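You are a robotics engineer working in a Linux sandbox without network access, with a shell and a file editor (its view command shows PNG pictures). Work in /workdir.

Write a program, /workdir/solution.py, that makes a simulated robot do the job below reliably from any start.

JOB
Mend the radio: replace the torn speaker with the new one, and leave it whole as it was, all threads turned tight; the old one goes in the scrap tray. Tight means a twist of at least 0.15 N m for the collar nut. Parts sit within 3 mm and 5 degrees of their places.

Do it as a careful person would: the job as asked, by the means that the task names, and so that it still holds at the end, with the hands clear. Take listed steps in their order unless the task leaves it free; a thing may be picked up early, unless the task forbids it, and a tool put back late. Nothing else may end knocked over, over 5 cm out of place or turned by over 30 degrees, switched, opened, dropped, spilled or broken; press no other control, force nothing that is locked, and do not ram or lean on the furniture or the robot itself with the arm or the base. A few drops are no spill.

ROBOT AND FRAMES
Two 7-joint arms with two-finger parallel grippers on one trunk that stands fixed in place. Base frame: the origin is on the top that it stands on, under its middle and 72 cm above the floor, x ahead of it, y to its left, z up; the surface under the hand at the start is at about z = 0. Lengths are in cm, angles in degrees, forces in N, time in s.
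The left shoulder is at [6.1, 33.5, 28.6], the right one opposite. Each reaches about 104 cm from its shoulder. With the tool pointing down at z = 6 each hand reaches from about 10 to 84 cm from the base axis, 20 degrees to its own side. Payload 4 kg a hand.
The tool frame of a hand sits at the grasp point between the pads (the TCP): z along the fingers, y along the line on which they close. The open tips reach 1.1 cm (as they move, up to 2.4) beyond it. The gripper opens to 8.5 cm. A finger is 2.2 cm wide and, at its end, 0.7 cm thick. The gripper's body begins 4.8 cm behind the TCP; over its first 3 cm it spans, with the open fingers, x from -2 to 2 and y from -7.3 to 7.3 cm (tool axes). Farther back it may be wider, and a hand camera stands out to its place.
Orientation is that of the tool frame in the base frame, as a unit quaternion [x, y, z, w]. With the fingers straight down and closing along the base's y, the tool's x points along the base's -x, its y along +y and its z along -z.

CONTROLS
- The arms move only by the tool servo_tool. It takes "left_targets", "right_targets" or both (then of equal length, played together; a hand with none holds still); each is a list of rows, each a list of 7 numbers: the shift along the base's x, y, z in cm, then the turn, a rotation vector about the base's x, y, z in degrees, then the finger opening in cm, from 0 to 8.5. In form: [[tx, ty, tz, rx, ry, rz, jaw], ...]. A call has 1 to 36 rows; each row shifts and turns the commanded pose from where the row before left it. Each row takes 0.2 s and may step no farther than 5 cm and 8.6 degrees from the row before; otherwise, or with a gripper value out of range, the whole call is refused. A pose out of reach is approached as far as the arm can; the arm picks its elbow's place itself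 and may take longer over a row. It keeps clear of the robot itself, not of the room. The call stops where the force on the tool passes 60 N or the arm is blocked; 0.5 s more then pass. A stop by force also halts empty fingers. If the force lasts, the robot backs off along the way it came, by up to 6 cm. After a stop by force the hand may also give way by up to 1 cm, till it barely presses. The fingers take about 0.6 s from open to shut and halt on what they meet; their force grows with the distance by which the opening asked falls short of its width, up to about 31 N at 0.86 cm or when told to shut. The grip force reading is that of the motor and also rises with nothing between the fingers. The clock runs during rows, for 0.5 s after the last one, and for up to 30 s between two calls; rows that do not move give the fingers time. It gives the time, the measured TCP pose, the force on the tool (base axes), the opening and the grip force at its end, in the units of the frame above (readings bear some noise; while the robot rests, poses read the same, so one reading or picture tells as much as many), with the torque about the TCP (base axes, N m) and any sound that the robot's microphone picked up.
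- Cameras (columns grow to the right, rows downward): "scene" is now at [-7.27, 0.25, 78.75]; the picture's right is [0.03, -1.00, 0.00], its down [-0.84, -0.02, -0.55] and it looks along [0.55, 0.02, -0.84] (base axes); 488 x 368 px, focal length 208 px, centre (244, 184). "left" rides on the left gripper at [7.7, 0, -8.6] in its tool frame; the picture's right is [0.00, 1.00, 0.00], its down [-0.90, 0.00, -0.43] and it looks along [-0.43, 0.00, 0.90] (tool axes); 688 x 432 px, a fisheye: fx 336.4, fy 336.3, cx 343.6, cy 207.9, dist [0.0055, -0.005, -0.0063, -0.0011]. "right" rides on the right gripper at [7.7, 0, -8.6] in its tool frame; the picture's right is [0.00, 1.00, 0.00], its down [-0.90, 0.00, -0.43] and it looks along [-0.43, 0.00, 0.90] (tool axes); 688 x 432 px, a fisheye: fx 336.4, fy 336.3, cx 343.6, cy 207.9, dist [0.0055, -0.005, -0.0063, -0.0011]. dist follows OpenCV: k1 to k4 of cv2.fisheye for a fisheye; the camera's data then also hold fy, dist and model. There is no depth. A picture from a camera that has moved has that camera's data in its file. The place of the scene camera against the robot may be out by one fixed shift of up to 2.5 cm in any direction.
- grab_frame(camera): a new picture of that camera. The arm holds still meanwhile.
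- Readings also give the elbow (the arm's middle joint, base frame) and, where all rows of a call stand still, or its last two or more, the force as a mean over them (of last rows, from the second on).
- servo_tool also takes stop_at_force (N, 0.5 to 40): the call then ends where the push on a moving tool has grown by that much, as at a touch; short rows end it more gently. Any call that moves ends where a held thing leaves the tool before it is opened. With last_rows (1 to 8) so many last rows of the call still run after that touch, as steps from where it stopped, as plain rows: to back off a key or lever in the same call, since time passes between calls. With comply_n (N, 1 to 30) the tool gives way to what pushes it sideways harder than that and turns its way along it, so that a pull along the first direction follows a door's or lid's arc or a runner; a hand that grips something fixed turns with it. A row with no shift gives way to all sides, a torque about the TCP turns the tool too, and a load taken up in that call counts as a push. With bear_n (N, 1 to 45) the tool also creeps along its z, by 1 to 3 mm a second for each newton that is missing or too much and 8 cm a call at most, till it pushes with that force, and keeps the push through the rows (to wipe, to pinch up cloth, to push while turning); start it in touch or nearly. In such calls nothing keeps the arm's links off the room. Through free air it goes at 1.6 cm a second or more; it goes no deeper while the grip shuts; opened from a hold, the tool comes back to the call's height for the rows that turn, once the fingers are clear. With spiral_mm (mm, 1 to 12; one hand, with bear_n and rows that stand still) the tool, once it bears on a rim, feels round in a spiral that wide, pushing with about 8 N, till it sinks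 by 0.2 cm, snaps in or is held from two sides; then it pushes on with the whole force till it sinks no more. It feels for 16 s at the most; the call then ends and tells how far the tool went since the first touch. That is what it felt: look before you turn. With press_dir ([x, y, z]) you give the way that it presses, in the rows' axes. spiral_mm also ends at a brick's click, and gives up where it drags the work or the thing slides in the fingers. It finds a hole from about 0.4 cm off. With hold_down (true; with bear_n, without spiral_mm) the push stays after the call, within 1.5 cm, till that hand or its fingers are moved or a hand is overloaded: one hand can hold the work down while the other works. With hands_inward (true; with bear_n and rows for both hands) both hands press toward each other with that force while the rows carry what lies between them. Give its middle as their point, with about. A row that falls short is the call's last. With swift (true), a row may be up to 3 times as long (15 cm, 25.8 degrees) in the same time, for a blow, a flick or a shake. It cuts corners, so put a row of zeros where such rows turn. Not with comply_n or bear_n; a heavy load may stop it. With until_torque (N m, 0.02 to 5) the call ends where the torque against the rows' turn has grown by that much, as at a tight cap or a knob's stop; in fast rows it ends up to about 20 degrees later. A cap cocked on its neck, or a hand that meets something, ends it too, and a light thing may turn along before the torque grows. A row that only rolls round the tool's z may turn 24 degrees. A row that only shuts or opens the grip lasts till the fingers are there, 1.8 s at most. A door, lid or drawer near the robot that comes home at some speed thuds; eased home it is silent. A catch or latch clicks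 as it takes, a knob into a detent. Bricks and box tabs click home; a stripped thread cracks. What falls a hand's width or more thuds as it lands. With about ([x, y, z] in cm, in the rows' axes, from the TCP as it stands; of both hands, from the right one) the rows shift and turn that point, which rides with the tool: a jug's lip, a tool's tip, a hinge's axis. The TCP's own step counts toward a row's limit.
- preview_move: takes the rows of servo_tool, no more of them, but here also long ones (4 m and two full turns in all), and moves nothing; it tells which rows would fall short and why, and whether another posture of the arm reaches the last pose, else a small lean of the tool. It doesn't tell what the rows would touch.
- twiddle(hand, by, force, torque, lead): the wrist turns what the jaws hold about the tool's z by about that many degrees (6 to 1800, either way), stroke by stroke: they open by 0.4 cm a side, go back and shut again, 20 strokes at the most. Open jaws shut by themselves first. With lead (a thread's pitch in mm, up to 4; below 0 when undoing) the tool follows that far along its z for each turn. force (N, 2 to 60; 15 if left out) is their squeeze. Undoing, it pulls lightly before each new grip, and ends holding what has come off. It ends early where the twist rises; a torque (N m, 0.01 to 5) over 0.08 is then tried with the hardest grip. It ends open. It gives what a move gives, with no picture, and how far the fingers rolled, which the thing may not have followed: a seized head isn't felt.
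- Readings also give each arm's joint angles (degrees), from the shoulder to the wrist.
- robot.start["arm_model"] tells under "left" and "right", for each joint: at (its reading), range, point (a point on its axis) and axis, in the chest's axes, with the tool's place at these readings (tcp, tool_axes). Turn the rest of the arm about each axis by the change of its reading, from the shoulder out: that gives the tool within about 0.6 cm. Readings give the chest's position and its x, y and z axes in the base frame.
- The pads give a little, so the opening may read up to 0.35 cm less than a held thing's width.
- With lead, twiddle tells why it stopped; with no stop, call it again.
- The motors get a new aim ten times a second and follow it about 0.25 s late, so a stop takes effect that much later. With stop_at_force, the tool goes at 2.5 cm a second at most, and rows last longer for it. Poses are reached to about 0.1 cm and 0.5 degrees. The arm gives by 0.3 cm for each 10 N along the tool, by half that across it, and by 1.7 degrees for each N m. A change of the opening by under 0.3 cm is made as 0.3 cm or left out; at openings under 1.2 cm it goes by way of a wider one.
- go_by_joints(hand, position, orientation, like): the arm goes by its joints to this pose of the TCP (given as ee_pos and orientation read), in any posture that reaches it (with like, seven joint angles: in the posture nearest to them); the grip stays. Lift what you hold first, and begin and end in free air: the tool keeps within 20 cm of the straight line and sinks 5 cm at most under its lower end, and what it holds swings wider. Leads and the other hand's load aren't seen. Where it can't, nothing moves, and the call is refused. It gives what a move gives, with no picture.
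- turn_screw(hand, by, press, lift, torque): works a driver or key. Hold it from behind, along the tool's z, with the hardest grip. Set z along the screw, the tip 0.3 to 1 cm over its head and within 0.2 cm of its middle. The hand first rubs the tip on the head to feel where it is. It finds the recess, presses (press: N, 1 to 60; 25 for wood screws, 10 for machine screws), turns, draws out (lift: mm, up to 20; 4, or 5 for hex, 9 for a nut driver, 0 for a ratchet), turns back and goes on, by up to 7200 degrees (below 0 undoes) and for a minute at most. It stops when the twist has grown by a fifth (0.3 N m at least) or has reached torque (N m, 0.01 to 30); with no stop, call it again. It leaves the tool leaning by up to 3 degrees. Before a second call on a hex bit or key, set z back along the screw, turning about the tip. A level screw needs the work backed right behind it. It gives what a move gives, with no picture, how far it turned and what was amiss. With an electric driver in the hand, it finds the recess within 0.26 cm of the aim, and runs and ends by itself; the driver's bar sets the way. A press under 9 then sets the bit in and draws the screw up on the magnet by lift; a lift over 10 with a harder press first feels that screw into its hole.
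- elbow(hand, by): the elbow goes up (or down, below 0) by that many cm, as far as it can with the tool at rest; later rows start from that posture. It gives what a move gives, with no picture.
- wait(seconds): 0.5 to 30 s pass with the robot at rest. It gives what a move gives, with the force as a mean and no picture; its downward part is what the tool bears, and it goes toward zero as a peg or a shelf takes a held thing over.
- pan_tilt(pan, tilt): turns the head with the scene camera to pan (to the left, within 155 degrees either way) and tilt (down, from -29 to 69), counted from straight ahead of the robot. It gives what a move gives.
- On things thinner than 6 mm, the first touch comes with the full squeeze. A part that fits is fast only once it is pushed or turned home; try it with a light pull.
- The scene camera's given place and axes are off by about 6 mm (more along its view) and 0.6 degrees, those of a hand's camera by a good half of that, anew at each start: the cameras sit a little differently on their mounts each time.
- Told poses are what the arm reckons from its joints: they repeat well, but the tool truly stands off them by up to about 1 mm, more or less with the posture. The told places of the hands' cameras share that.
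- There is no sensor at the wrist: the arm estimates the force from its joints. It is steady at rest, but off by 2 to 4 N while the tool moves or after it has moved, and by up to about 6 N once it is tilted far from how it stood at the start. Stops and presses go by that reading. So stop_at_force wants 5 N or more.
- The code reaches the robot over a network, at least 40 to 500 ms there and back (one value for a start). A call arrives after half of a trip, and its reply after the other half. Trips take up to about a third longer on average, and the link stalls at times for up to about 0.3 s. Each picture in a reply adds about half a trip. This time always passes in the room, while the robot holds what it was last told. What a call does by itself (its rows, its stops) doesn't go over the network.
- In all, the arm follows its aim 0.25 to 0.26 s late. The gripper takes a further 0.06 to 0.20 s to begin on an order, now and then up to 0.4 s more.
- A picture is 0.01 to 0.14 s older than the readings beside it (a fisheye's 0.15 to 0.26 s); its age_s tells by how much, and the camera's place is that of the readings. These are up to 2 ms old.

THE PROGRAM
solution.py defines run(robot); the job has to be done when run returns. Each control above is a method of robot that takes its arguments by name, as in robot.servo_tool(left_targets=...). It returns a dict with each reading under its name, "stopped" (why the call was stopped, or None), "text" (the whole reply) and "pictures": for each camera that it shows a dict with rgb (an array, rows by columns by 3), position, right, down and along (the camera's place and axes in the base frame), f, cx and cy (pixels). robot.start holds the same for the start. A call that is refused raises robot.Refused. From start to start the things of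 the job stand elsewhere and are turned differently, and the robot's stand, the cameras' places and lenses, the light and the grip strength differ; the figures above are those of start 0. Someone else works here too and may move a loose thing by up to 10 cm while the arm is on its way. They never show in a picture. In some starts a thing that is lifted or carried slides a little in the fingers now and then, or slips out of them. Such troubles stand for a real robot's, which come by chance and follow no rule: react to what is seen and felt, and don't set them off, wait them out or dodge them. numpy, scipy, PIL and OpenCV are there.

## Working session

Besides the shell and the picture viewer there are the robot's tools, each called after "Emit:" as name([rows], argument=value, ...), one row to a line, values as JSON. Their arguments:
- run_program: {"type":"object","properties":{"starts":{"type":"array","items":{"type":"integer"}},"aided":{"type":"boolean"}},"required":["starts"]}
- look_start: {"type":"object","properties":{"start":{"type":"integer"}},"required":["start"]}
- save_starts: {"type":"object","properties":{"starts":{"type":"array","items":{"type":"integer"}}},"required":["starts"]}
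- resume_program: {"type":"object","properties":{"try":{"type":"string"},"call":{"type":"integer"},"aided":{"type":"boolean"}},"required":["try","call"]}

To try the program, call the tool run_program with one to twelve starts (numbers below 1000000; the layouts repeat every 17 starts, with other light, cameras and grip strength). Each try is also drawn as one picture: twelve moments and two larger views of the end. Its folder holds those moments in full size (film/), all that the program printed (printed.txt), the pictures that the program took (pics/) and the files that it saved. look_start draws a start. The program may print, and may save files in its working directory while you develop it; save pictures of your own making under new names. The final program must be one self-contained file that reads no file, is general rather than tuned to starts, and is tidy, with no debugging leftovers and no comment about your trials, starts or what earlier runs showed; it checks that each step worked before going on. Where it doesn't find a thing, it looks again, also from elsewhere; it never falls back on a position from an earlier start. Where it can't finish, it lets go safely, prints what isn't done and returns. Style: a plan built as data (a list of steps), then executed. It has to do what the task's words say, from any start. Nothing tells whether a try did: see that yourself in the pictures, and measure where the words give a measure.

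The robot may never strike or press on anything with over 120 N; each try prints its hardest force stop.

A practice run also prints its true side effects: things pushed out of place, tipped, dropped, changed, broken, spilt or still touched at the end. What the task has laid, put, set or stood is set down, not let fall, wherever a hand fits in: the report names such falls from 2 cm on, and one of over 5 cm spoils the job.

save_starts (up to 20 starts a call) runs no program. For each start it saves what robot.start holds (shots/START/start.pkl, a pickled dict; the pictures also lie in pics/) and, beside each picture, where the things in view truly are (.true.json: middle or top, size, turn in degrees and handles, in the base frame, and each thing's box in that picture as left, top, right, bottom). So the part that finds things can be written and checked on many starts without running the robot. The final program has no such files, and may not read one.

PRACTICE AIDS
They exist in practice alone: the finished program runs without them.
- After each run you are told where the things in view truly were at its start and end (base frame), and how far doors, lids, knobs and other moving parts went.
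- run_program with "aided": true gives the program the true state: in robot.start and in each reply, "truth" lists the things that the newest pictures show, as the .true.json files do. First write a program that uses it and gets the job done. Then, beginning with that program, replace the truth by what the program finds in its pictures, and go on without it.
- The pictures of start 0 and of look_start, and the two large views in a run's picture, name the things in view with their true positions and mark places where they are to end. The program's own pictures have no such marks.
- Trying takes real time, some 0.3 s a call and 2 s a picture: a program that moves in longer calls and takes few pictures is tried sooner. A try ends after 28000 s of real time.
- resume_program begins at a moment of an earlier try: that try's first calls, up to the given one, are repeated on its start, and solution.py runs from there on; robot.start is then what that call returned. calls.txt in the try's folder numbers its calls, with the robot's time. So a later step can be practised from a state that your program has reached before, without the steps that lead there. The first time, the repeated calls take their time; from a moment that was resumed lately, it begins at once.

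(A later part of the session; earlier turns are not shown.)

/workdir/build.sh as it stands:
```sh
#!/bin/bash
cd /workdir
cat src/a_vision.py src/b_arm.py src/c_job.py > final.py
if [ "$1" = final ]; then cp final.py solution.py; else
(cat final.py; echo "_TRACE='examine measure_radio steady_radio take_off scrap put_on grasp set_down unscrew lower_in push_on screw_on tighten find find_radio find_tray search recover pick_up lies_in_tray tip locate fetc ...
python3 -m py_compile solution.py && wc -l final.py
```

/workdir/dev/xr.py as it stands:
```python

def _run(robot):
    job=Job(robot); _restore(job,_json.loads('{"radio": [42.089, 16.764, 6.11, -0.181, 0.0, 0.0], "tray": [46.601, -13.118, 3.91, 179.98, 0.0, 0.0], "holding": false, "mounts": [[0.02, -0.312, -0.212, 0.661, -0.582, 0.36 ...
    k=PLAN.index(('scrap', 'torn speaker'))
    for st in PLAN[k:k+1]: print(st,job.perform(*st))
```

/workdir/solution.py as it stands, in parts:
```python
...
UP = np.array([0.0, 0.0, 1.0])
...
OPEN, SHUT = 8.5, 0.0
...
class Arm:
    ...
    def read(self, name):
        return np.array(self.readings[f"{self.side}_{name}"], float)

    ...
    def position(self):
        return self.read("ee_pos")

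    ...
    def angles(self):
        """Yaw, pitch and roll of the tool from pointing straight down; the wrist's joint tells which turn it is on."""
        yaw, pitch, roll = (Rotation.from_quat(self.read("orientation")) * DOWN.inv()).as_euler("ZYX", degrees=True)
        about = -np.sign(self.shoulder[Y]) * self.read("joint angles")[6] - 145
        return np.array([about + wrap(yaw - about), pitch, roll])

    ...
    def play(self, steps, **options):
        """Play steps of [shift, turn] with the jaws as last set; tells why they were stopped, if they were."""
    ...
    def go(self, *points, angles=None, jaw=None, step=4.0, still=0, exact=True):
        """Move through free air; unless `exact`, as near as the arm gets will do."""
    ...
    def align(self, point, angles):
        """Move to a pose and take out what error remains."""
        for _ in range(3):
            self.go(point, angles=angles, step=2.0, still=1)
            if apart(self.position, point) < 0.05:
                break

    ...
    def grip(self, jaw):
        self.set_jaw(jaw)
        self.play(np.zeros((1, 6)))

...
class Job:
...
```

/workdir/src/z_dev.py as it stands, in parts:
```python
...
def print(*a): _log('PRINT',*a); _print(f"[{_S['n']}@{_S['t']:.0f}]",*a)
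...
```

Emit:
run_program(starts=[100,101,102,103,104,105,106,107,108,109], aided=false)

```text
start 100: the program ran to its end; ended at 1079 s after 513 calls; force stops 0; side effects: none; picture: runs/031_start100/film.png
truly, at the start (base frame, cm): new speaker middle [52.7, 31.6, 2.7], turned 48.0 degrees; radio front middle [42.0, 17.0, 6.5], turned -90.0 degrees; collar nut middle [39.4, 11.4, 6.8], turned -90.0 degrees; radio knob middle [39.4, 11.4, 8.6], turned -90.0 degrees; collar nut middle [44.6, 11.4, 6.8], turned -90.0 degrees; radio knob middle [44.6, 11.4, 8.6], turned -90.0 degrees; scrap tray top [46.5, -13.0, 1.6], turned -90.0 degrees; scrap tray middle [46.5, -13.0, 2.6], turned -90.0 degrees; radio case middle [42.4, 17.0, 5.1], turned -90.0 degrees; teal work mat middle [38.0, 17.0, 0.6], turned -90.0 degrees; glue tube middle [63.0, 45.0, 4.2], turned -90.0 degrees; radio leaflet middle [67.5, 17.0, 13.3], turned -90.0 degrees; paste jar middle [63.0, 54.0, 3.6], turned -90.0 degrees
truly, at the end (base frame, cm): radio front middle [42.3, 17.0, 6.5], turned -89.0 degrees; collar nut middle [39.7, 11.4, 6.8], turned 32.0 degrees; radio knob middle [39.7, 11.4, 8.6], turned -90.0 degrees; collar nut middle [44.9, 11.4, 6.8], turned 60.0 degrees; radio knob middle [44.9, 11.4, 8.6], turned -90.0 degrees; torn speaker middle [46.6, -13.0, 3.1], turned -90.0 degrees; scrap tray top [46.5, -13.0, 1.6], turned -90.0 degrees; scrap tray middle [46.5, -13.0, 2.6], turned -90.0 degrees; blue cloth middle [27.3, 66.9, 2.1], its own corners [[34.6, 75.7, 0.1], [23.8, 73.7, 0.1], [21.6, 57.8, 0.1], [39.1, 67.4, 1.5]], 22% lying open; glue tube middle [63.0, 45.0, 4.2], turned -90.0 degrees; paste jar middle [63.0, 54.0, 3.6],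 turned -90.0 degrees; radio case middle [42.6, 17.0, 5.1], turned -89.0 degrees; supplies mat middle [68.0, 49.5, 0.6], turned -90.0 degrees; teal work mat middle [38.0, 17.0, 0.6], turned -90.0 degrees; contact spray can middle [73.5, 56.3, 6.2], turned -90.0 degrees; solder tube middle [73.5, 49.5, 4.7], turned -90.0 degrees
The radio is mended.

start 101: the program ran to its end; ended at 1143 s after 589 calls; force stops 0; side effects: none; picture: runs/031_start101/film.png
truly, at the start (base frame, cm): new speaker middle [52.3, 24.0, 2.7], turned -3.0 degrees; radio front middle [42.0, 17.0, 6.5], turned -90.0 degrees; collar nut middle [39.4, 11.4, 6.8], turned -90.0 degrees; radio knob middle [39.4, 11.4, 8.6], turned -90.0 degrees; collar nut middle [44.6, 11.4, 6.8], turned -90.0 degrees; radio knob middle [44.6, 11.4, 8.6], turned -90.0 degrees; scrap tray top [46.5, -13.0, 1.6], turned -90.0 degrees; glue tube middle [63.0, 45.0, 4.2], turned -90.0 degrees; paste jar middle [63.0, 54.0, 3.6], turned -90.0 degrees; scrap tray middle [46.5, -13.0, 2.6], turned -90.0 degrees; radio case middle [42.4, 17.0, 5.1], turned -90.0 degrees; flux bottle middle [73.5, 42.7, 4.7], turned -90.0 degrees; radio leaflet middle [67.5, 17.0, 13.3], turned -90.0 degrees; solder tube middle [73.5, 49.5, 4.7], turned -90.0 degrees; supplies mat middle [68.0, 49.5, 0.6], turned -90.0 degrees; teal work mat middle [38.0, 17.0, 0.6], turned -90.0 degrees
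truly, at the end (base frame, cm): radio front middle [42.3, 16.6, 6.5], turned -89.0 degrees; collar nut middle [39.7, 11.0, 6.8], turned 47.0 degrees; radio knob middle [39.7, 11.0, 8.6], turned -90.0 degrees; collar nut middle [44.9, 11.0, 6.8], turned 47.0 degrees; radio knob middle [44.9, 11.0, 8.6], turned -90.0 degrees; torn speaker middle [46.6, -13.1, 3.1], turned -90.0 degrees; scrap tray top [46.5, -13.1, 1.6], turned -90.0 degrees; scrap tray middle [46.5, -13.1, 2.6], turned -90.0 degrees; blue cloth middle [27.3, 66.9, 2.1], its own corners [[34.6, 75.7, 0.1], [23.8, 73.7, 0.1], [21.6, 57.8, 0.1], [39.1, 67.4, 1.5]], 22% lying open; glue tube middle [63.0, 45.0, 4.2], turned -90.0 degrees; paste jar middle [63.0, 54.0, 3.6], turned -90.0 degrees; radio case middle [42.6, 16.6, 5.1], turned -90.0 degrees; supplies mat middle [68.0, 49.5, 0.6], turned -90.0 degrees; teal work mat middle [38.0, 16.9, 0.6], turned -90.0 degrees; contact spray can middle [73.5, 56.3, 6.2], turned -90.0 degrees; solder tube middle [73.5, 49.5, 4.7], turned -90.0 degrees
take off near nut: the near nut slipped out
put on front: the fingers missed the front
The radio is mended.

start 102: the program ran to its end; ended at 1070 s after 535 calls; force stops 0; side effects: none; picture: runs/031_start102/film.png
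truly, at the start (base frame, cm): new speaker middle [40.8, 31.8, 2.7], turned -94.0 degrees; radio front middle [42.0, 17.0, 6.5], turned -90.0 degrees; collar nut middle [39.4, 11.4, 6.8], turned -90.0 degrees; radio knob middle [39.4, 11.4, 8.6], turned -90.0 degrees; collar nut middle [44.6, 11.4, 6.8], turned -90.0 degrees; radio knob middle [44.6, 11.4, 8.6], turned -90.0 degrees; scrap tray top [46.5, -13.0, 1.6], turned -90.0 degrees; scrap tray middle [46.5, -13.0, 2.6], turned -90.0 degrees; glue tube middle [63.0, 45.0, 4.2], turned -90.0 degrees; paste jar middle [63.0, 54.0, 3.6], turned -90.0 degrees; supplies mat middle [68.0, 49.5, 0.6], turned -90.0 degrees; contact spray can middle [73.5, 56.3, 6.2], turned -90.0 degrees; solder tube middle [73.5, 49.5, 4.7], turned -90.0 degrees; radio case middle [42.4, 17.0, 5.1], turned -90.0 degrees; radio leaflet middle [66.5, 12.2, 13.3], turned -91.0 degrees; flux bottle middle [73.5, 42.7, 4.7], turned -90.0 degrees
truly, at the end (base frame, cm): radio front middle [42.5, 16.9, 6.5], turned -89.0 degrees; collar nut middle [40.0, 11.2, 6.8], turned 49.0 degrees; radio knob middle [40.0, 11.2, 8.6], turned -89.0 degrees; collar nut middle [45.2, 11.4, 6.8], turned -71.0 degrees; radio knob middle [45.2, 11.4, 8.6], turned -91.0 degrees; torn speaker middle [46.5, -13.0, 3.1], turned -93.0 degrees; scrap tray top [46.5, -13.0, 1.6], turned -90.0 degrees; scrap tray middle [46.5, -13.0, 2.6], turned -90.0 degrees; blue cloth middle [27.3, 66.9, 2.1], its own corners [[34.6, 75.7, 0.1], [23.8, 73.7, 0.1], [21.6, 57.8, 0.1], [39.1, 67.4, 1.5]], 22% lying open; glue tube middle [63.0, 45.0, 4.2], turned -90.0 degrees; paste jar middle [63.0, 54.0, 3.6], turned -90.0 degrees; radio case middle [42.8, 16.9, 5.1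], turned -89.0 degrees; supplies mat middle [68.0, 49.5, 0.6], turned -90.0 degrees; teal work mat middle [38.1, 17.0, 0.6], turned -90.0 degrees; contact spray can middle [73.5, 56.3, 6.2], turned -90.0 degrees; solder tube middle [73.5, 49.5, 4.7], turned -90.0 degrees
put on ring: the fingers ran into something at the ring
The radio is mended.

start 103: the program ran to its end; ended at 969 s after 505 calls; force stops 0; side effects: none; picture: runs/031_start103/film.png
truly, at the start (base frame, cm): new speaker middle [53.4, 32.6, 2.7], turned -7.0 degrees; radio front middle [42.0, 17.0, 6.5], turned -90.0 degrees; collar nut middle [39.4, 11.4, 6.8], turned -90.0 degrees; radio knob middle [39.4, 11.4, 8.6], turned -90.0 degrees; collar nut middle [44.6, 11.4, 6.8], turned -90.0 degrees; radio knob middle [44.6, 11.4, 8.6], turned -90.0 degrees; scrap tray top [46.5, -13.0, 1.6], turned -90.0 degrees; radio case middle [42.4, 17.0, 5.1], turned -90.0 degrees; scrap tray middle [46.5, -13.0, 2.6], turned -90.0 degrees; teal work mat middle [38.0, 17.0, 0.6], turned -90.0 degrees; radio leaflet middle [67.5, 17.0, 13.3], turned -90.0 degrees; glue tube middle [63.0, 45.0, 4.2], turned -90.0 degrees
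truly, at the end (base frame, cm): radio front middle [42.1, 16.9, 6.5], turned -90.0 degrees; collar nut middle [39.5, 11.3, 6.8], turned 46.0 degrees; radio knob middle [39.5, 11.3, 8.6], turned -90.0 degrees; collar nut middle [44.7, 11.3, 6.8], turned 46.0 degrees; radio knob middle [44.7, 11.3, 8.6], turned -91.0 degrees; torn speaker middle [46.5, -12.9, 3.1], turned -90.0 degrees; scrap tray top [46.5, -13.0, 1.6], turned -90.0 degrees; scrap tray middle [46.5, -13.0, 2.6], turned -90.0 degrees; blue cloth middle [27.3, 66.9, 2.1], its own corners [[34.6, 75.7, 0.1], [23.8, 73.7, 0.1], [21.6, 57.8, 0.1], [39.1, 67.4, 1.5]], 22% lying open; glue tube middle [63.0, 45.0, 4.2], turned -90.0 degrees; paste jar middle [63.0, 54.0, 3.6], turned -90.0 degrees; radio case middle [42.5, 16.9, 5.1], turned -90.0 degrees; supplies mat middle [68.0, 49.5, 0.6], turned -90.0 degrees; teal work mat middle [38.0, 17.0, 0.6], turned -90.0 degrees; contact spray can middle [73.5, 56.3, 6.2], turned -90.0 degrees; solder tube middle [73.5, 49.5, 4.7], turned -90.0 degrees
The radio is mended.

start 104: the program ran to its end; ended at 1036 s after 558 calls; force stops 0; side effects: none; picture: runs/031_start104/film.png
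truly, at the start (base frame, cm): new speaker middle [49.0, 34.2, 2.7], turned -61.0 degrees; radio front middle [42.0, 17.0, 6.5], turned -90.0 degrees; collar nut middle [39.4, 11.4, 6.8], turned -90.0 degrees; radio knob middle [39.4, 11.4, 8.6], turned -90.0 degrees; collar nut middle [44.6, 11.4, 6.8], turned -90.0 degrees; radio knob middle [44.6, 11.4, 8.6], turned -90.0 degrees; scrap tray top [46.5, -13.0, 1.6], turned -90.0 degrees; radio case middle [42.4, 17.0, 5.1], turned -90.0 degrees; glue tube middle [63.0, 45.0, 4.2], turned -90.0 degrees; scrap tray middle [46.5, -13.0, 2.6], turned -90.0 degrees; teal work mat middle [38.0, 17.0, 0.6], turned -90.0 degrees; paste jar middle [63.0, 54.0, 3.6], turned -90.0 degrees; flux bottle middle [73.5, 42.7, 4.7], turned -90.0 degrees; radio leaflet middle [66.4, 16.6, 13.3], turned -89.0 degrees; solder tube middle [73.5, 49.5, 4.7], turned -90.0 degrees; supplies mat middle [68.0, 49.5, 0.6], turned -90.0 degrees
truly, at the end (base frame, cm): radio front middle [42.3, 16.6, 6.5], turned -90.0 degrees; collar nut middle [39.6, 11.1, 6.8], turned 77.0 degrees; radio knob middle [39.6, 11.1, 8.6], turned -90.0 degrees; collar nut middle [44.8, 11.1, 6.8], turned 46.0 degrees; radio knob middle [44.8, 11.1, 8.6], turned -91.0 degrees; torn speaker middle [46.5, -13.2, 3.1], turned -94.0 degrees; scrap tray top [46.5, -13.0, 1.6], turned -90.0 degrees; scrap tray middle [46.5, -13.0, 2.6], turned -90.0 degrees; blue cloth middle [27.3, 66.9, 2.1], its own corners [[34.6, 75.7, 0.1], [23.8, 73.7, 0.1], [21.6, 57.8, 0.1], [39.1, 67.4, 1.5]], 22% lying open; glue tube middle [63.0, 45.0, 4.2], turned -90.0 degrees; paste jar middle [63.0, 54.0, 3.6], turned -90.0 degrees; radio case middle [42.6, 16.7, 5.1], turned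 -90.0 degrees; supplies mat middle [68.0, 49.5, 0.6], turned -90.0 degrees; teal work mat middle [38.0, 16.9, 0.6], turned -90.0 degrees; contact spray can middle [73.5, 56.3, 6.2], turned -90.0 degrees; solder tube middle [73.5, 49.5, 4.7], turned -90.0 degrees
take off near nut: the near nut slipped out
put on new speaker: the fingers missed the new speaker
The radio is mended.

start 105: the program ran to its end; ended at 1168 s after 613 calls; force stops 0; side effects: none; picture: runs/031_start105/film.png
truly, at the start (base frame, cm): new speaker middle [43.8, 33.5, 2.7], turned 16.0 degrees; radio front middle [42.0, 17.0, 6.5], turned -90.0 degrees; collar nut middle [39.4, 11.4, 6.8], turned -90.0 degrees; radio knob middle [39.4, 11.4, 8.6], turned -90.0 degrees; collar nut middle [44.6, 11.4, 6.8], turned -90.0 degrees; radio knob middle [44.6, 11.4, 8.6], turned -90.0 degrees; scrap tray top [46.5, -13.0, 1.6], turned -90.0 degrees; glue tube middle [63.0, 45.0, 4.2], turned -90.0 degrees; scrap tray middle [46.5, -13.0, 2.6], turned -90.0 degrees; paste jar middle [63.0, 54.0, 3.6], turned -90.0 degrees; flux bottle middle [73.5, 42.7, 4.7], turned -90.0 degrees; supplies mat middle [68.0, 49.5, 0.6], turned -90.0 degrees; solder tube middle [73.5, 49.5, 4.7], turned -90.0 degrees; radio leaflet middle [67.5, 17.0, 13.3], turned -90.0 degrees; radio case middle [42.4, 17.0, 5.1], turned -90.0 degrees; contact spray can middle [73.5, 56.3, 6.2], turned -90.0 degrees
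truly, at the end (base frame, cm): radio front middle [42.2, 16.9, 6.5], turned -91.0 degrees; collar nut middle [39.5, 11.2, 6.8], turned 28.0 degrees; radio knob middle [39.5, 11.2, 8.6], turned -91.0 degrees; collar nut middle [44.7, 11.2, 6.8], turned 46.0 degrees; radio knob middle [44.7, 11.2, 8.6], turned -91.0 degrees; torn speaker middle [46.6, -13.0, 3.1], turned -90.0 degrees; scrap tray top [46.5, -13.0, 1.6], turned -90.0 degrees; scrap tray middle [46.5, -13.0, 2.6], turned -90.0 degrees; blue cloth middle [27.3, 66.9, 2.1], its own corners [[34.6, 75.7, 0.1], [23.8, 73.7, 0.1], [21.6, 57.8, 0.1], [39.1, 67.4, 1.5]], 22% lying open; glue tube middle [63.0, 45.0, 4.2], turned -90.0 degrees; paste jar middle [63.0, 54.0, 3.6], turned -90.0 degrees; radio case middle [42.5, 16.8, 5.1], turned -91.0 degrees; supplies mat middle [68.0, 49.5, 0.6], turned -90.0 degrees; teal work mat middle [38.0, 17.0, 0.6], turned -90.0 degrees; contact spray can middle [73.5, 56.3, 6.2], turned -90.0 degrees; solder tube middle [73.5, 49.5, 4.7], turned -90.0 degrees
take off near nut: the near nut slipped out
take off near nut: the near nut slipped out
take off near nut: the fingers missed the near nut
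The radio is mended.

start 106: the program ran to its end; ended at 1026 s after 505 calls; force stops 0; side effects: none; picture: runs/031_start106/film.png
truly, at the start (base frame, cm): new speaker middle [50.1, 34.4, 2.7], turned -136.0 degrees; radio front middle [42.0, 17.0, 6.5], turned -90.0 degrees; collar nut middle [39.4, 11.4, 6.8], turned -90.0 degrees; radio knob middle [39.4, 11.4, 8.6], turned -90.0 degrees; collar nut middle [44.6, 11.4, 6.8], turned -90.0 degrees; radio knob middle [44.6, 11.4, 8.6], turned -90.0 degrees; scrap tray top [46.5, -13.0, 1.6], turned -90.0 degrees; scrap tray middle [46.5, -13.0, 2.6], turned -90.0 degrees; radio case middle [42.4, 17.0, 5.1], turned -90.0 degrees; teal work mat middle [38.0, 17.0, 0.6], turned -90.0 degrees; radio leaflet middle [67.5, 17.0, 13.3], turned -90.0 degrees; glue tube middle [63.0, 45.0, 4.2], turned -90.0 degrees
truly, at the end (base frame, cm): radio front middle [42.2, 16.9, 6.5], turned -91.0 degrees; collar nut middle [39.5, 11.3, 6.8], turned 15.0 degrees; radio knob middle [39.5, 11.3, 8.6], turned -91.0 degrees; collar nut middle [44.7, 11.3, 6.8], turned 46.0 degrees; radio knob middle [44.7, 11.3, 8.6], turned -91.0 degrees; torn speaker middle [46.6, -13.0, 3.1], turned -91.0 degrees; scrap tray top [46.5, -13.0, 1.6], turned -90.0 degrees; scrap tray middle [46.5, -13.0, 2.6], turned -90.0 degrees; blue cloth middle [27.3, 66.9, 2.1], its own corners [[34.6, 75.7, 0.1], [23.8, 73.7, 0.1], [21.6, 57.8, 0.1], [39.1, 67.4, 1.5]], 22% lying open; glue tube middle [63.0, 45.0, 4.2], turned -90.0 degrees; paste jar middle [63.0, 54.0, 3.6], turned -90.0 degrees; radio case middle [42.5, 16.9, 5.1], turned -91.0 degrees; supplies mat middle [68.0, 49.5, 0.6], turned -90.0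 degrees; teal work mat middle [38.0, 17.0, 0.6], turned -90.0 degrees; contact spray can middle [73.5, 56.3, 6.2], turned -90.0 degrees; solder tube middle [73.5, 49.5, 4.7], turned -90.0 degrees
The radio is mended.

start 107: the program ran to its end; ended at 1240 s after 591 calls; force stops 0; side effects: none; picture: runs/031_start107/film.png
truly, at the start (base frame, cm): new speaker middle [53.0, 17.0, 2.7], turned -57.0 degrees; radio front middle [42.0, 17.0, 6.5], turned -90.0 degrees; collar nut middle [39.4, 11.4, 6.8], turned -90.0 degrees; radio knob middle [39.4, 11.4, 8.6], turned -90.0 degrees; collar nut middle [44.6, 11.4, 6.8], turned -90.0 degrees; radio knob middle [44.6, 11.4, 8.6], turned -90.0 degrees; scrap tray top [46.5, -13.0, 1.6], turned -90.0 degrees; radio case middle [42.4, 17.0, 5.1], turned -90.0 degrees; radio leaflet middle [67.5, 17.0, 13.3], turned -90.0 degrees; teal work mat middle [38.0, 17.0, 0.6], turned -90.0 degrees; glue tube middle [63.0, 45.0, 4.2], turned -90.0 degrees; scrap tray middle [46.5, -13.0, 2.6], turned -90.0 degrees; paste jar middle [63.0, 54.0, 3.6], turned -90.0 degrees; flux bottle middle [73.5, 42.7, 4.7], turned -90.0 degrees; supplies mat middle [68.0, 49.5, 0.6], turned -90.0 degrees; solder tube middle [73.5, 49.5, 4.7], turned -90.0 degrees
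truly, at the end (base frame, cm): radio front middle [42.2, 16.9, 6.5], turned -89.0 degrees; collar nut middle [39.7, 11.3, 6.8], turned 48.0 degrees; radio knob middle [39.7, 11.3, 8.6], turned -90.0 degrees; collar nut middle [44.9, 11.4, 6.8], turned 48.0 degrees; radio knob middle [44.9, 11.4, 8.6], turned -90.0 degrees; torn speaker middle [46.1, -13.8, 3.1], turned 35.0 degrees; scrap tray top [46.5, -13.0, 1.6], turned -90.0 degrees; scrap tray middle [46.5, -13.0, 2.6], turned -90.0 degrees; blue cloth middle [27.3, 66.9, 2.1], its own corners [[34.6, 75.7, 0.1], [23.8, 73.7, 0.1], [21.6, 57.8, 0.1], [39.1, 67.4, 1.5]], 22% lying open; glue tube middle [63.0, 45.0, 4.2], turned -90.0 degrees; paste jar middle [63.0, 54.0, 3.6], turned -90.0 degrees; radio case middle [42.5, 17.0, 5.1], turned -89.0 degrees; supplies mat middle [68.0, 49.5, 0.6], turned -90.0 degrees; teal work mat middle [38.0, 17.0, 0.6], turned -90.0 degrees; contact spray can middle [73.5, 56.3, 6.2], turned -90.0 degrees; solder tube middle [73.5, 49.5, 4.7], turned -90.0 degrees
scrap torn speaker: the torn speaker slipped out
scrap torn speaker: the fingers missed the torn speaker
put on ring: the fingers missed the ring
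The radio is mended.

start 108: the program ran to its end; ended at 1091 s after 523 calls; force stops 0; side effects: none; picture: runs/031_start108/film.png
truly, at the start (base frame, cm): new speaker middle [38.0, 34.1, 2.7], turned -23.0 degrees; radio front middle [42.0, 17.0, 6.5], turned -90.0 degrees; collar nut middle [39.4, 11.4, 6.8], turned -90.0 degrees; radio knob middle [39.4, 11.4, 8.6], turned -90.0 degrees; collar nut middle [44.6, 11.4, 6.8], turned -90.0 degrees; radio knob middle [44.6, 11.4, 8.6], turned -90.0 degrees; scrap tray top [46.5, -13.0, 1.6], turned -90.0 degrees; scrap tray middle [46.5, -13.0, 2.6], turned -90.0 degrees; radio case middle [42.4, 17.0, 5.1], turned -90.0 degrees; teal work mat middle [38.0, 17.0, 0.6], turned -90.0 degrees; glue tube middle [63.0, 45.0, 4.2], turned -90.0 degrees; radio leaflet middle [67.3, 14.4, 13.3], turned -90.0 degrees; paste jar middle [63.0, 54.0, 3.6], turned -90.0 degrees; flux bottle middle [73.5, 42.7, 4.7], turned -90.0 degrees; supplies mat middle [68.0, 49.5, 0.6], turned -90.0 degrees
truly, at the end (base frame, cm): radio front middle [42.2, 16.8, 6.5], turned -89.0 degrees; collar nut middle [39.6, 11.2, 6.8], turned 44.0 degrees; radio knob middle [39.6, 11.2, 8.6], turned -91.0 degrees; collar nut middle [44.8, 11.2, 6.8], turned 43.0 degrees; radio knob middle [44.8, 11.2, 8.6], turned -91.0 degrees; torn speaker middle [46.6, -13.0, 3.1], turned -90.0 degrees; scrap tray top [46.5, -13.0, 1.6], turned -90.0 degrees; scrap tray middle [46.5, -13.0, 2.6], turned -90.0 degrees; blue cloth middle [27.3, 66.9, 2.1], its own corners [[34.6, 75.7, 0.1], [23.8, 73.7, 0.1], [21.6, 57.8, 0.1], [39.1, 67.4, 1.5]], 22% lying open; glue tube middle [63.0, 45.0, 4.2], turned -90.0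 degrees; paste jar middle [63.0, 54.0, 3.6], turned -90.0 degrees; radio case middle [42.5, 16.8, 5.1], turned -90.0 degrees; supplies mat middle [68.0, 49.5, 0.6], turned -90.0 degrees; teal work mat middle [38.0, 17.0, 0.6], turned -90.0 degrees; contact spray can middle [73.5, 56.3, 6.2], turned -90.0 degrees; solder tube middle [73.5, 49.5, 4.7], turned -90.0 degrees
put on far nut: the fingers missed the far nut
The radio is mended.

start 109: the program ran to its end; ended at 1101 s after 512 calls; force stops 0; side effects: none; picture: runs/031_start109/film.png
truly, at the start (base frame, cm): new speaker middle [44.5, 32.8, 2.7], turned -162.0 degrees; radio front middle [42.0, 17.0, 6.5], turned -90.0 degrees; collar nut middle [39.4, 11.4, 6.8], turned -90.0 degrees; radio knob middle [39.4, 11.4, 8.6], turned -90.0 degrees; collar nut middle [44.6, 11.4, 6.8], turned -90.0 degrees; radio knob middle [44.6, 11.4, 8.6], turned -90.0 degrees; scrap tray top [46.5, -13.0, 1.6], turned -90.0 degrees; scrap tray middle [46.5, -13.0, 2.6], turned -90.0 degrees; glue tube middle [63.0, 45.0, 4.2], turned -90.0 degrees; paste jar middle [63.0, 54.0, 3.6], turned -90.0 degrees; contact spray can middle [73.5, 56.3, 6.2], turned -90.0 degrees; supplies mat middle [68.0, 49.5, 0.6], turned -90.0 degrees; solder tube middle [73.5, 49.5, 4.7], turned -90.0 degrees; radio leaflet middle [67.5, 15.8, 13.3], turned -90.0 degrees; flux bottle middle [73.5, 42.7, 4.7], turned -90.0 degrees; radio case middle [42.4, 17.0, 5.1], turned -90.0 degrees
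truly, at the end (base frame, cm): radio front middle [42.1, 16.9, 6.5], turned -91.0 degrees; collar nut middle [39.4, 11.3, 6.8], turned 45.0 degrees; radio knob middle [39.4, 11.3, 8.6], turned -91.0 degrees; collar nut middle [44.6, 11.2, 6.8], turned 43.0 degrees; radio knob middle [44.6, 11.2, 8.6], turned -91.0 degrees; torn speaker middle [46.5, -13.0, 3.1], turned -90.0 degrees; scrap tray top [46.5, -13.0, 1.6], turned -90.0 degrees; scrap tray middle [46.5, -13.0, 2.6], turned -90.0 degrees; blue cloth middle [27.3, 66.9, 2.1], its own corners [[34.6, 75.7, 0.1], [23.8, 73.7, 0.1], [21.6, 57.8, 0.1], [39.1, 67.4, 1.5]], 22% lying open; glue tube middle [63.0, 45.0, 4.2], turned -90.0 degrees; paste jar middle [63.0, 54.0, 3.6], turned -90.0 degrees; radio case middle [42.4, 16.9, 5.1], turned -91.0 degrees; supplies mat middle [68.0, 49.5, 0.6], turned -90.0 degrees; teal work mat middle [38.0, 17.0, 0.6], turned -90.0 degrees; contact spray can middle [73.5, 56.3, 6.2], turned -90.0 degrees; solder tube middle [73.5, 49.5, 4.7], turned -90.0 degrees
The radio is mended.
```

```bash
cd /workdir && ls runs/031_start100 runs/031_start100/film | head -40; for s in 100 101 102 103 104 105 106 107 108 109; do echo "== $s"; grep -n -i "twiddle" runs/031_start$s/calls.txt | cut -c1-260; done
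```

```text
runs/031_start100:
calls.txt
film
film.png
pics
printed.txt
solution.py

runs/031_start100/film:
00_0s.png
01_53s.png
02_91s.png
03_130s.png
04_187s.png
05_266s.png
06_334s.png
07_460s.png
08_631s.png
09_788s.png
10_936s.png
11_1079s.png
== 100
402:402 824.3 s twiddle
403:403 836.0 s twiddle
464:464 987.5 s twiddle
465:465 999.2 s twiddle
== 101
478:478 900.9 s twiddle
479:479 912.6 s twiddle
541:541 1058.7 s twiddle
542:542 1070.6 s twiddle
== 102
426:426 830.0 s twiddle
427:427 841.6 s twiddle
485:485 984.1 s twiddle
486:486 995.4 s twiddle
== 103
395:395 740.4 s twiddle
396:396 751.8 s twiddle
455:455 889.9 s twiddle
456:456 901.4 s twiddle
== 104
448:448 807.7 s twiddle
449:449 819.3 s twiddle
509:509 956.2 s twiddle
510:510 967.8 s twiddle
== 105
502:502 917.2 s twiddle
503:503 928.8 s twiddle
562:562 1070.4 s twiddle
563:563 1082.0 s twiddle
== 106
394:394 781.8 s twiddle
395:395 795.9 s twiddle
455:455 940.6 s twiddle
456:456 952.1 s twiddle
== 107
480:480 974.0 s twiddle
481:481 985.6 s twiddle
543:543 1139.0 s twiddle
544:544 1162.3 s twiddle
== 108
397:397 819.5 s twiddle
398:398 831.2 s twiddle
472:472 999.7 s twiddle
473:473 1011.4 s twiddle
== 109
400:400 839.8 s twiddle
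401:401 851.6 s twiddle
461:461 1004.0 s twiddle
462:462 1015.9 s twiddle
```

View /workdir/runs/031_start100/film.png

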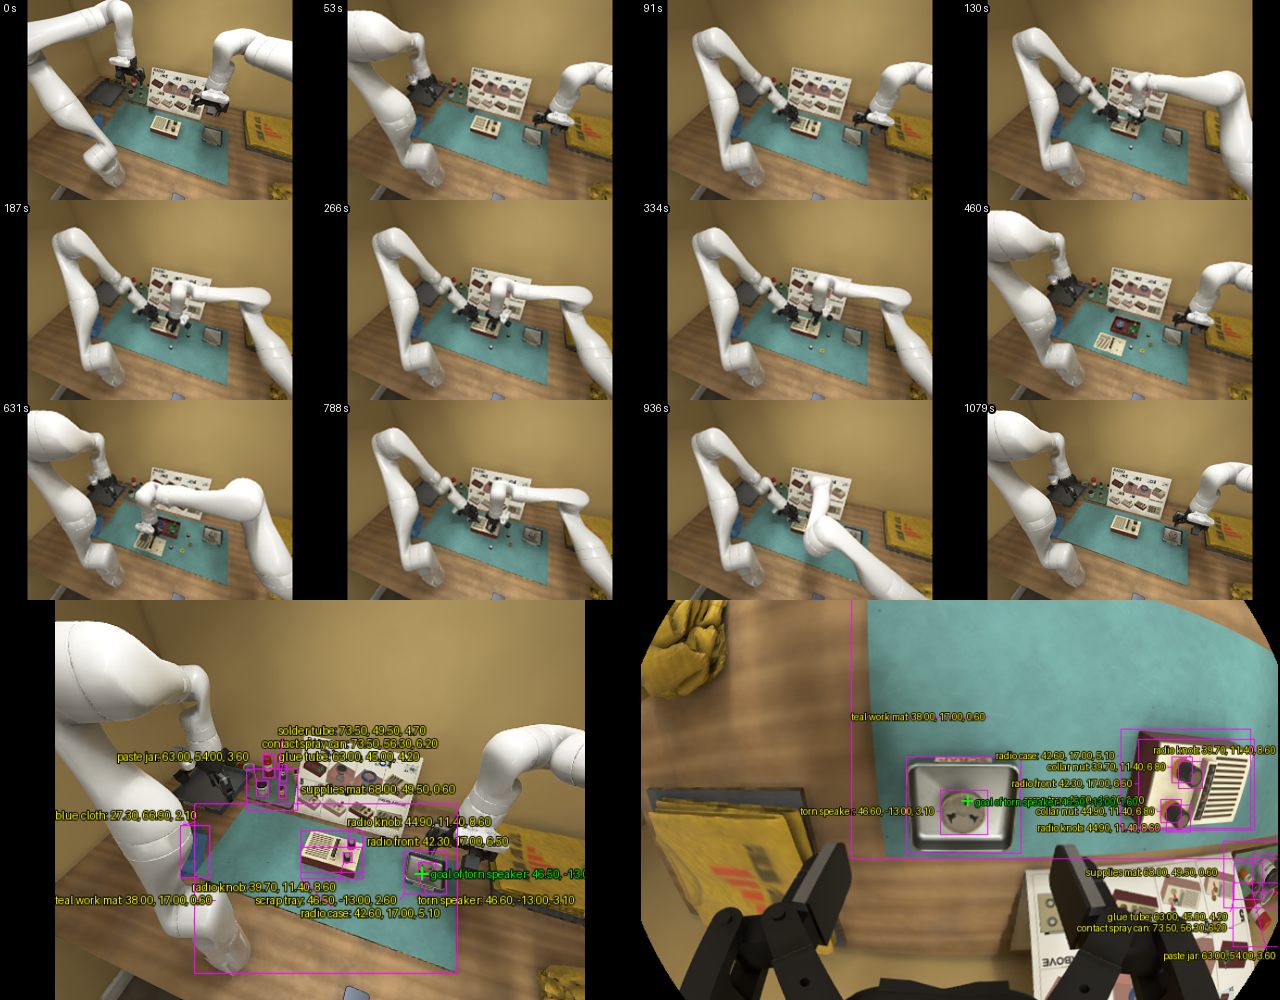

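```bash
cd /workdir && sed -n 350,400p runs/031_start106/calls.txt; echo; sed -n 350,400p runs/031_start103/calls.txt | tail -50; cat dev/mkres.py; cat src/z_dev.py
```

```text
350 656.8 s servo_tool
351 659.7 s servo_tool
352 661.0 s servo_tool
353 663.4 s servo_tool
354 664.5 s servo_tool
355 665.7 s servo_tool
356 672.6 s servo_tool
357 673.6 s servo_tool
358 674.5 s servo_tool
359 679.8 s servo_tool
360 680.7 s servo_tool
361 681.9 s servo_tool
362 685.6 s servo_tool
363 690.9 s servo_tool
364 691.8 s servo_tool
365 693.0 s servo_tool
366 696.9 s servo_tool
367 701.9 s servo_tool
368 702.7 s servo_tool
369 703.8 s servo_tool
370 707.4 s servo_tool
371 712.1 s servo_tool
372 713.0 s servo_tool
373 714.2 s servo_tool
374 717.8 s servo_tool
375 723.6 s servo_tool
376 725.3 s servo_tool
377 726.4 s servo_tool
378 730.0 s servo_tool
379 735.5 s servo_tool
380 736.3 s servo_tool
381 737.4 s servo_tool
382 741.4 s servo_tool
383 746.4 s servo_tool
384 747.3 s servo_tool
385 748.6 s servo_tool
386 752.2 s servo_tool
387 756.8 s servo_tool
388 757.6 s servo_tool
389 758.9 s servo_tool
390 761.8 s servo_tool
391 765.6 s servo_tool
392 766.7 s servo_tool
393 768.0 s servo_tool
394 781.8 s twiddle
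395 795.9 s twiddle
396 797.0 s servo_tool
397 798.2 s servo_tool
398 800.1 s servo_tool
399 800.3 s grab_frame
400 802.3 s servo_tool

351 622.0 s servo_tool
352 624.7 s servo_tool
353 625.8 s servo_tool
354 628.0 s servo_tool
355 628.8 s servo_tool
356 630.0 s servo_tool
357 636.7 s servo_tool
358 637.7 s servo_tool
359 638.4 s servo_tool
360 643.6 s servo_tool
361 644.4 s servo_tool
362 645.3 s servo_tool
363 648.9 s servo_tool
364 653.6 s servo_tool
365 654.4 s servo_tool
366 655.5 s servo_tool
367 659.3 s servo_tool
368 664.2 s servo_tool
369 665.7 s servo_tool
370 666.9 s servo_tool
371 670.4 s servo_tool
372 675.5 s servo_tool
373 677.0 s servo_tool
374 678.2 s servo_tool
375 681.7 s servo_tool
376 686.7 s servo_tool
377 687.4 s servo_tool
378 688.4 s servo_tool
379 692.1 s servo_tool
380 696.8 s servo_tool
381 697.6 s servo_tool
382 698.7 s servo_tool
383 702.2 s servo_tool
384 706.9 s servo_tool
385 707.6 s servo_tool
386 708.6 s servo_tool
387 712.1 s servo_tool
388 716.7 s servo_tool
389 717.4 s servo_tool
390 718.4 s servo_tool
391 721.3 s servo_tool
392 725.0 s servo_tool
393 725.8 s servo_tool
394 726.7 s servo_tool
395 740.4 s twiddle
396 751.8 s twiddle
397 752.6 s servo_tool
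398 753.7 s servo_tool
399 754.9 s servo_tool
400 755.0 s grab_frame
import sys,glob
run,start,call,nsteps=sys.argv[1:5]
d=glob.glob(f'/workdir/runs/{int(run):03d}_start{start}*')[0]
L=[l.rstrip('\n').split('|') for l in open(d+'/states.txt') if l.split('|')[0]==call]
l=L[0]; step=tuple(x for x in l[1:-1] if x)
open('/workdir/dev/xr.py','w').write(f'''
def _run(robot):
    job=Job(robot); _restore(job,_json.loads({l[-1]!r})); _S['n']={call}
    k=PLAN.index({step!r})
    for st in PLAN[k:k+{nsteps}]: print(st,job.perform(*st))
''')
print(step,d)


# ==== DEV LOGGING ====
import traceback as _tb
_LOG=open('log.txt','w'); _S={'n':0,'t':0,'truth':{}}
np.set_printoptions(precision=2,suppress=True,linewidth=250)
def _log(*a): _LOG.write(' '.join(str(x) for x in a)+'\n'); _LOG.flush()
_print=print
def print(*a): _log('PRINT',*a); _print(f"[{_S['n']}@{_S['t']:.0f}]",*a)
_WATCH=('knob','nut','front','case','speaker','ring','tray')
class _Proxy:
    def __init__(s,r): s._r=r; s.start=r.start; s.Refused=r.Refused
    def __getattr__(s,name):
        f=getattr(s._r,name)
        def g(**k):
            _S['n']+=1
            try: r=f(**k)
            except Exception as e: _log('  #',_S['n'],name,'REFUSED',e); raise
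            if 't' in r: _S['t']=r['t']
            if name=='grab_frame':
                _log('  #',_S['n'],'PIC',k['camera'])
                for t in r.get('truth',[]):
                    if 'centre' in t and any(w in t['name'] for w in _WATCH):
                        key=(t['name'],tuple(t['centre']),t.get('yaw'),t.get('tilt'))
                        if key not in _S['truth']: _S['truth'][key]=1; _log('        TRUE',*key)
                return r
            h='left' if 'left_targets' in k or k.get('hand')=='left' else 'right'
            rows=k.get(h+'_targets',[]); e=(Rotation.from_quat(r[h+'_orientation'])*DOWN.inv()).as_euler('ZYX',degrees=True)
            _log('  #',_S['n'],f"{r['t']:.0f}",h[0],name[:5],len(rows),np.round(np.sum(rows,0)[[0,1,2,5]],2) if rows else '',{a:b for a,b in k.items() if 'targets' not in a and a not in('orientation','like')} or '','->',r[h+'_ee_pos'],np.round(e,1),'F',r[h+'_ft_force'],'Tz',r[h+'_ft_torque'][2],'gap',r[h+'_finger_gap'],r[h+'_gripper_force'],'J7',r[h+'_joint angles'][6],(r[h+'_joint angles'],r[h+'_elbow']) if name=='go_by_joints' else '',('HEARD '+str(r['heard'])) if r.get('heard') else '',('STOP '+r['stopped'][:110]) if r['stopped'] else '')
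            return r
        return g
def _wrap(owner,name,show=False):
    f=owner[name] if isinstance(owner,dict) else getattr(owner,name)
    def g(*a,**k):
        tag=[getattr(x,'name',x if isinstance(x,str) else '') for x in a]+[n for x in a for n,v in globals().items() if isinstance(x,Look) and v is x]
        if not show: _log('>',name,*[t for t in tag if t])
        _S['d']=_S.get('d',0)+show
        try: r=f(*a,**k)
        finally: _S['d']-=show
        if show and _S['d']==0: _log('      =',name,*[t for t in tag if t],(sorted(r,key=lambda x:-x[1])[:2] if name=='detect' else r))
        return r
    if isinstance(owner,dict): owner[name]=g
    else: setattr(owner,name,g)
for _n in ('fit','detect','calibrate','fit_body','patches'): _wrap(globals(),_n,True)
for _n,_f in list(vars(Job).items()):
    if callable(_f) and not _n.startswith('_') and _n in _TRACE: _wrap(Job,_n)
import json as _json
def _dump(job):
    L=lambda v: None if v is None else np.round(v,3).tolist()
    return _json.dumps(dict(radio=L(job.radio),tray=L(job.tray),holding=job.holding,mounts=[L(job.left.mount),L(job.right.mount)],jaws=[job.left.jaw,job.right.jaw],ajar=[job.left.ajar,job.right.ajar],parts={n:(L(p.pose),p.seated,p.fallen) for n,p in job.parts.items()}))
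def _restore(job,d):
    A=lambda v: None if v is None else np.array(v,float)
    job.radio,job.tray,job.holding=A(d['radio']),A(d['tray']),d['holding']
    job.left.mount,job.right.mount=map(A,d['mounts']); job.left.jaw,job.right.jaw=d['jaws']; job.left.ajar,job.right.ajar=d['ajar']
    for n,(v,s,f) in d['parts'].items(): p=job.parts[n]; p.pose,p.seated,p.fallen=A(v),s,f
_ST=open('states.txt','w')
def _step(name):
    f=getattr(Job,name)
    def g(job,*a):
        _ST.write(f"{_S['n']}|{name}|{'|'.join(x.name for x in a if isinstance(x,Part))}|{_dump(job)}\n"); _ST.flush()
        return f(job,*a)
    setattr(Job,name,g)
for _n in {p[0] for p in PLAN}|{'recover','locate','pick_up','tip'}: _step(_n)
_run=run
def run(robot):
    try: _run(_Proxy(robot))
    except Exception: _log(_tb.format_exc()); _print(_tb.format_exc()[-600:])
```

```bash
cd /workdir && cat > dev/xp.py <<'EOF'

def _run(robot):
    job=Job(robot); arm=job.right
    def nuts():
        r=robot.grab_frame(camera='right')
        return [(t['centre'],t.get('yaw')) for t in r.get('truth',[]) if 'nut' in t['name']]
    p0=arm.position.copy(); yaw0=arm.angles[0]
    arm.jaw=4.0; arm.grip(4.0)
    arm.go(p0+4*UP); arm.go(p0+[-2.6,0,7],angles=[0])
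    before=nuts(); print('before',before)
    for c,_ in before:
        pt=np.array([c[0],c[1],p0[2]])
        arm.go(pt+4*UP,angles=[yaw0 if False else -15],jaw=3.7); arm.align(pt+2.4*UP,[-15]); arm.go(pt,step=0.5); arm.grip(SHUT)
        t0=arm.read('ft_torque')[2]; y0=arm.angles[0]; out=[]
        for k in range(14):
            arm.play([[0,0,0,0,0,-1.0],[0]*6,[0]*6])
            tq=arm.read('ft_torque')[2]-t0; out.append((round(arm.angles[0]-y0,1),round(tq,3)))
            if abs(tq)>0.19: break
        print('gap',arm.gap,'turn/torque',[(float(a),float(b)) for a,b in out])
        arm.grip(3.7); arm.go(pt+4*UP)
    arm.go(p0+[-2.6,0,7],angles=[0]); print('after',nuts())
EOF
cp solution.py final_ok.py; ./build.sh dev dev/xp.py
```

```text
1239 final.py
```

Emit:
resume_program(try="runs/031_start106", call=456, aided=true)

```text
start 106: the program ran to its end; ended at 1011 s after 49 calls; force stops 0; side effects: rd front is still touched; picture: runs/032_start106/film.png
truly, at the start (base frame, cm): new speaker middle [50.1, 34.4, 2.7], turned -136.0 degrees; radio front middle [42.0, 17.0, 6.5], turned -90.0 degrees; collar nut middle [39.4, 11.4, 6.8], turned -90.0 degrees; radio knob middle [39.4, 11.4, 8.6], turned -90.0 degrees; collar nut middle [44.6, 11.4, 6.8], turned -90.0 degrees; radio knob middle [44.6, 11.4, 8.6], turned -90.0 degrees; scrap tray top [46.5, -13.0, 1.6], turned -90.0 degrees; scrap tray middle [46.5, -13.0, 2.6], turned -90.0 degrees; radio case middle [42.4, 17.0, 5.1], turned -90.0 degrees; teal work mat middle [38.0, 17.0, 0.6], turned -90.0 degrees; radio leaflet middle [67.5, 17.0, 13.3], turned -90.0 degrees; glue tube middle [63.0, 45.0, 4.2], turned -90.0 degrees
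truly, at the end (base frame, cm): new speaker middle [42.2, 20.9, 3.6], turned -135.0 degrees; radio front middle [42.2, 16.8, 6.5], turned -91.0 degrees; collar nut middle [39.5, 11.3, 6.8], turned 15.0 degrees; radio knob middle [30.7, 10.1, 2.1], turned -90.0 degrees; collar nut middle [44.7, 11.2, 6.8], turned 46.0 degrees; radio knob middle [42.1, 1.5, 2.1], turned -90.0 degrees; torn speaker middle [46.6, -13.0, 3.0], turned -91.0 degrees; scrap tray top [46.5, -13.0, 1.6], turned -90.0 degrees; radio case middle [42.5, 16.9, 5.1], turned -91.0 degrees; teal work mat middle [38.0, 17.0, 0.6], turned -90.0 degrees; radio leaflet middle [67.5, 17.0, 13.3], turned -90.0 degrees; scrap tray middle [46.5, -13.0, 2.6], turned -90.0 degrees; glue tube middle [63.0, 45.0, 4.2], turned -90.0 degrees; flux bottle middle [73.5, 42.7, 4.7], turned -90.0 degrees; paste jar middle [63.0, 54.0, 3.6], turned -90.0 degrees; supplies mat middle [68.0, 49.5, 0.6], turned -90.0 degrees
[4@955] before [([39.5, 11.3, 6.8], 15.0), ([44.7, 11.3, 6.8], 46.0)]
[23@979] gap 2.52 turn/torque [(-0.7, 0.19), (-2.0, 0.09), (-2.8, 0.13), (-3.7, 0.13), (-5.1, -0.09), (-5.9, 0.02), (-6.7, 0.04), (-7.9, -0.03), (-8.9, -0.14), (-10.3, -0.07), (-11.2, -0.13), (-12.3, -0.18), (-12.8, -0.04), (-13.9, -0.1)]
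[45@1007] gap 2.52 turn/torque [(-0.5, 0.11), (-1.4, 0.06), (-2.5, 0.08), (-3.5, 0.09), (-4.6, 0.12), (-5.6, -0.02), (-6.6, -0.08), (-7.7, -0.11), (-8.7, 0.02), (-9.8, -0.15), (-10.8, -0.08), (-11.6, 0.01), (-12.5, -0.07), (-13.4, 0.1)]
[49@1010] after [([39.5, 11.3, 6.8], 15.0), ([44.7, 11.2, 6.8], 46.0)]
```

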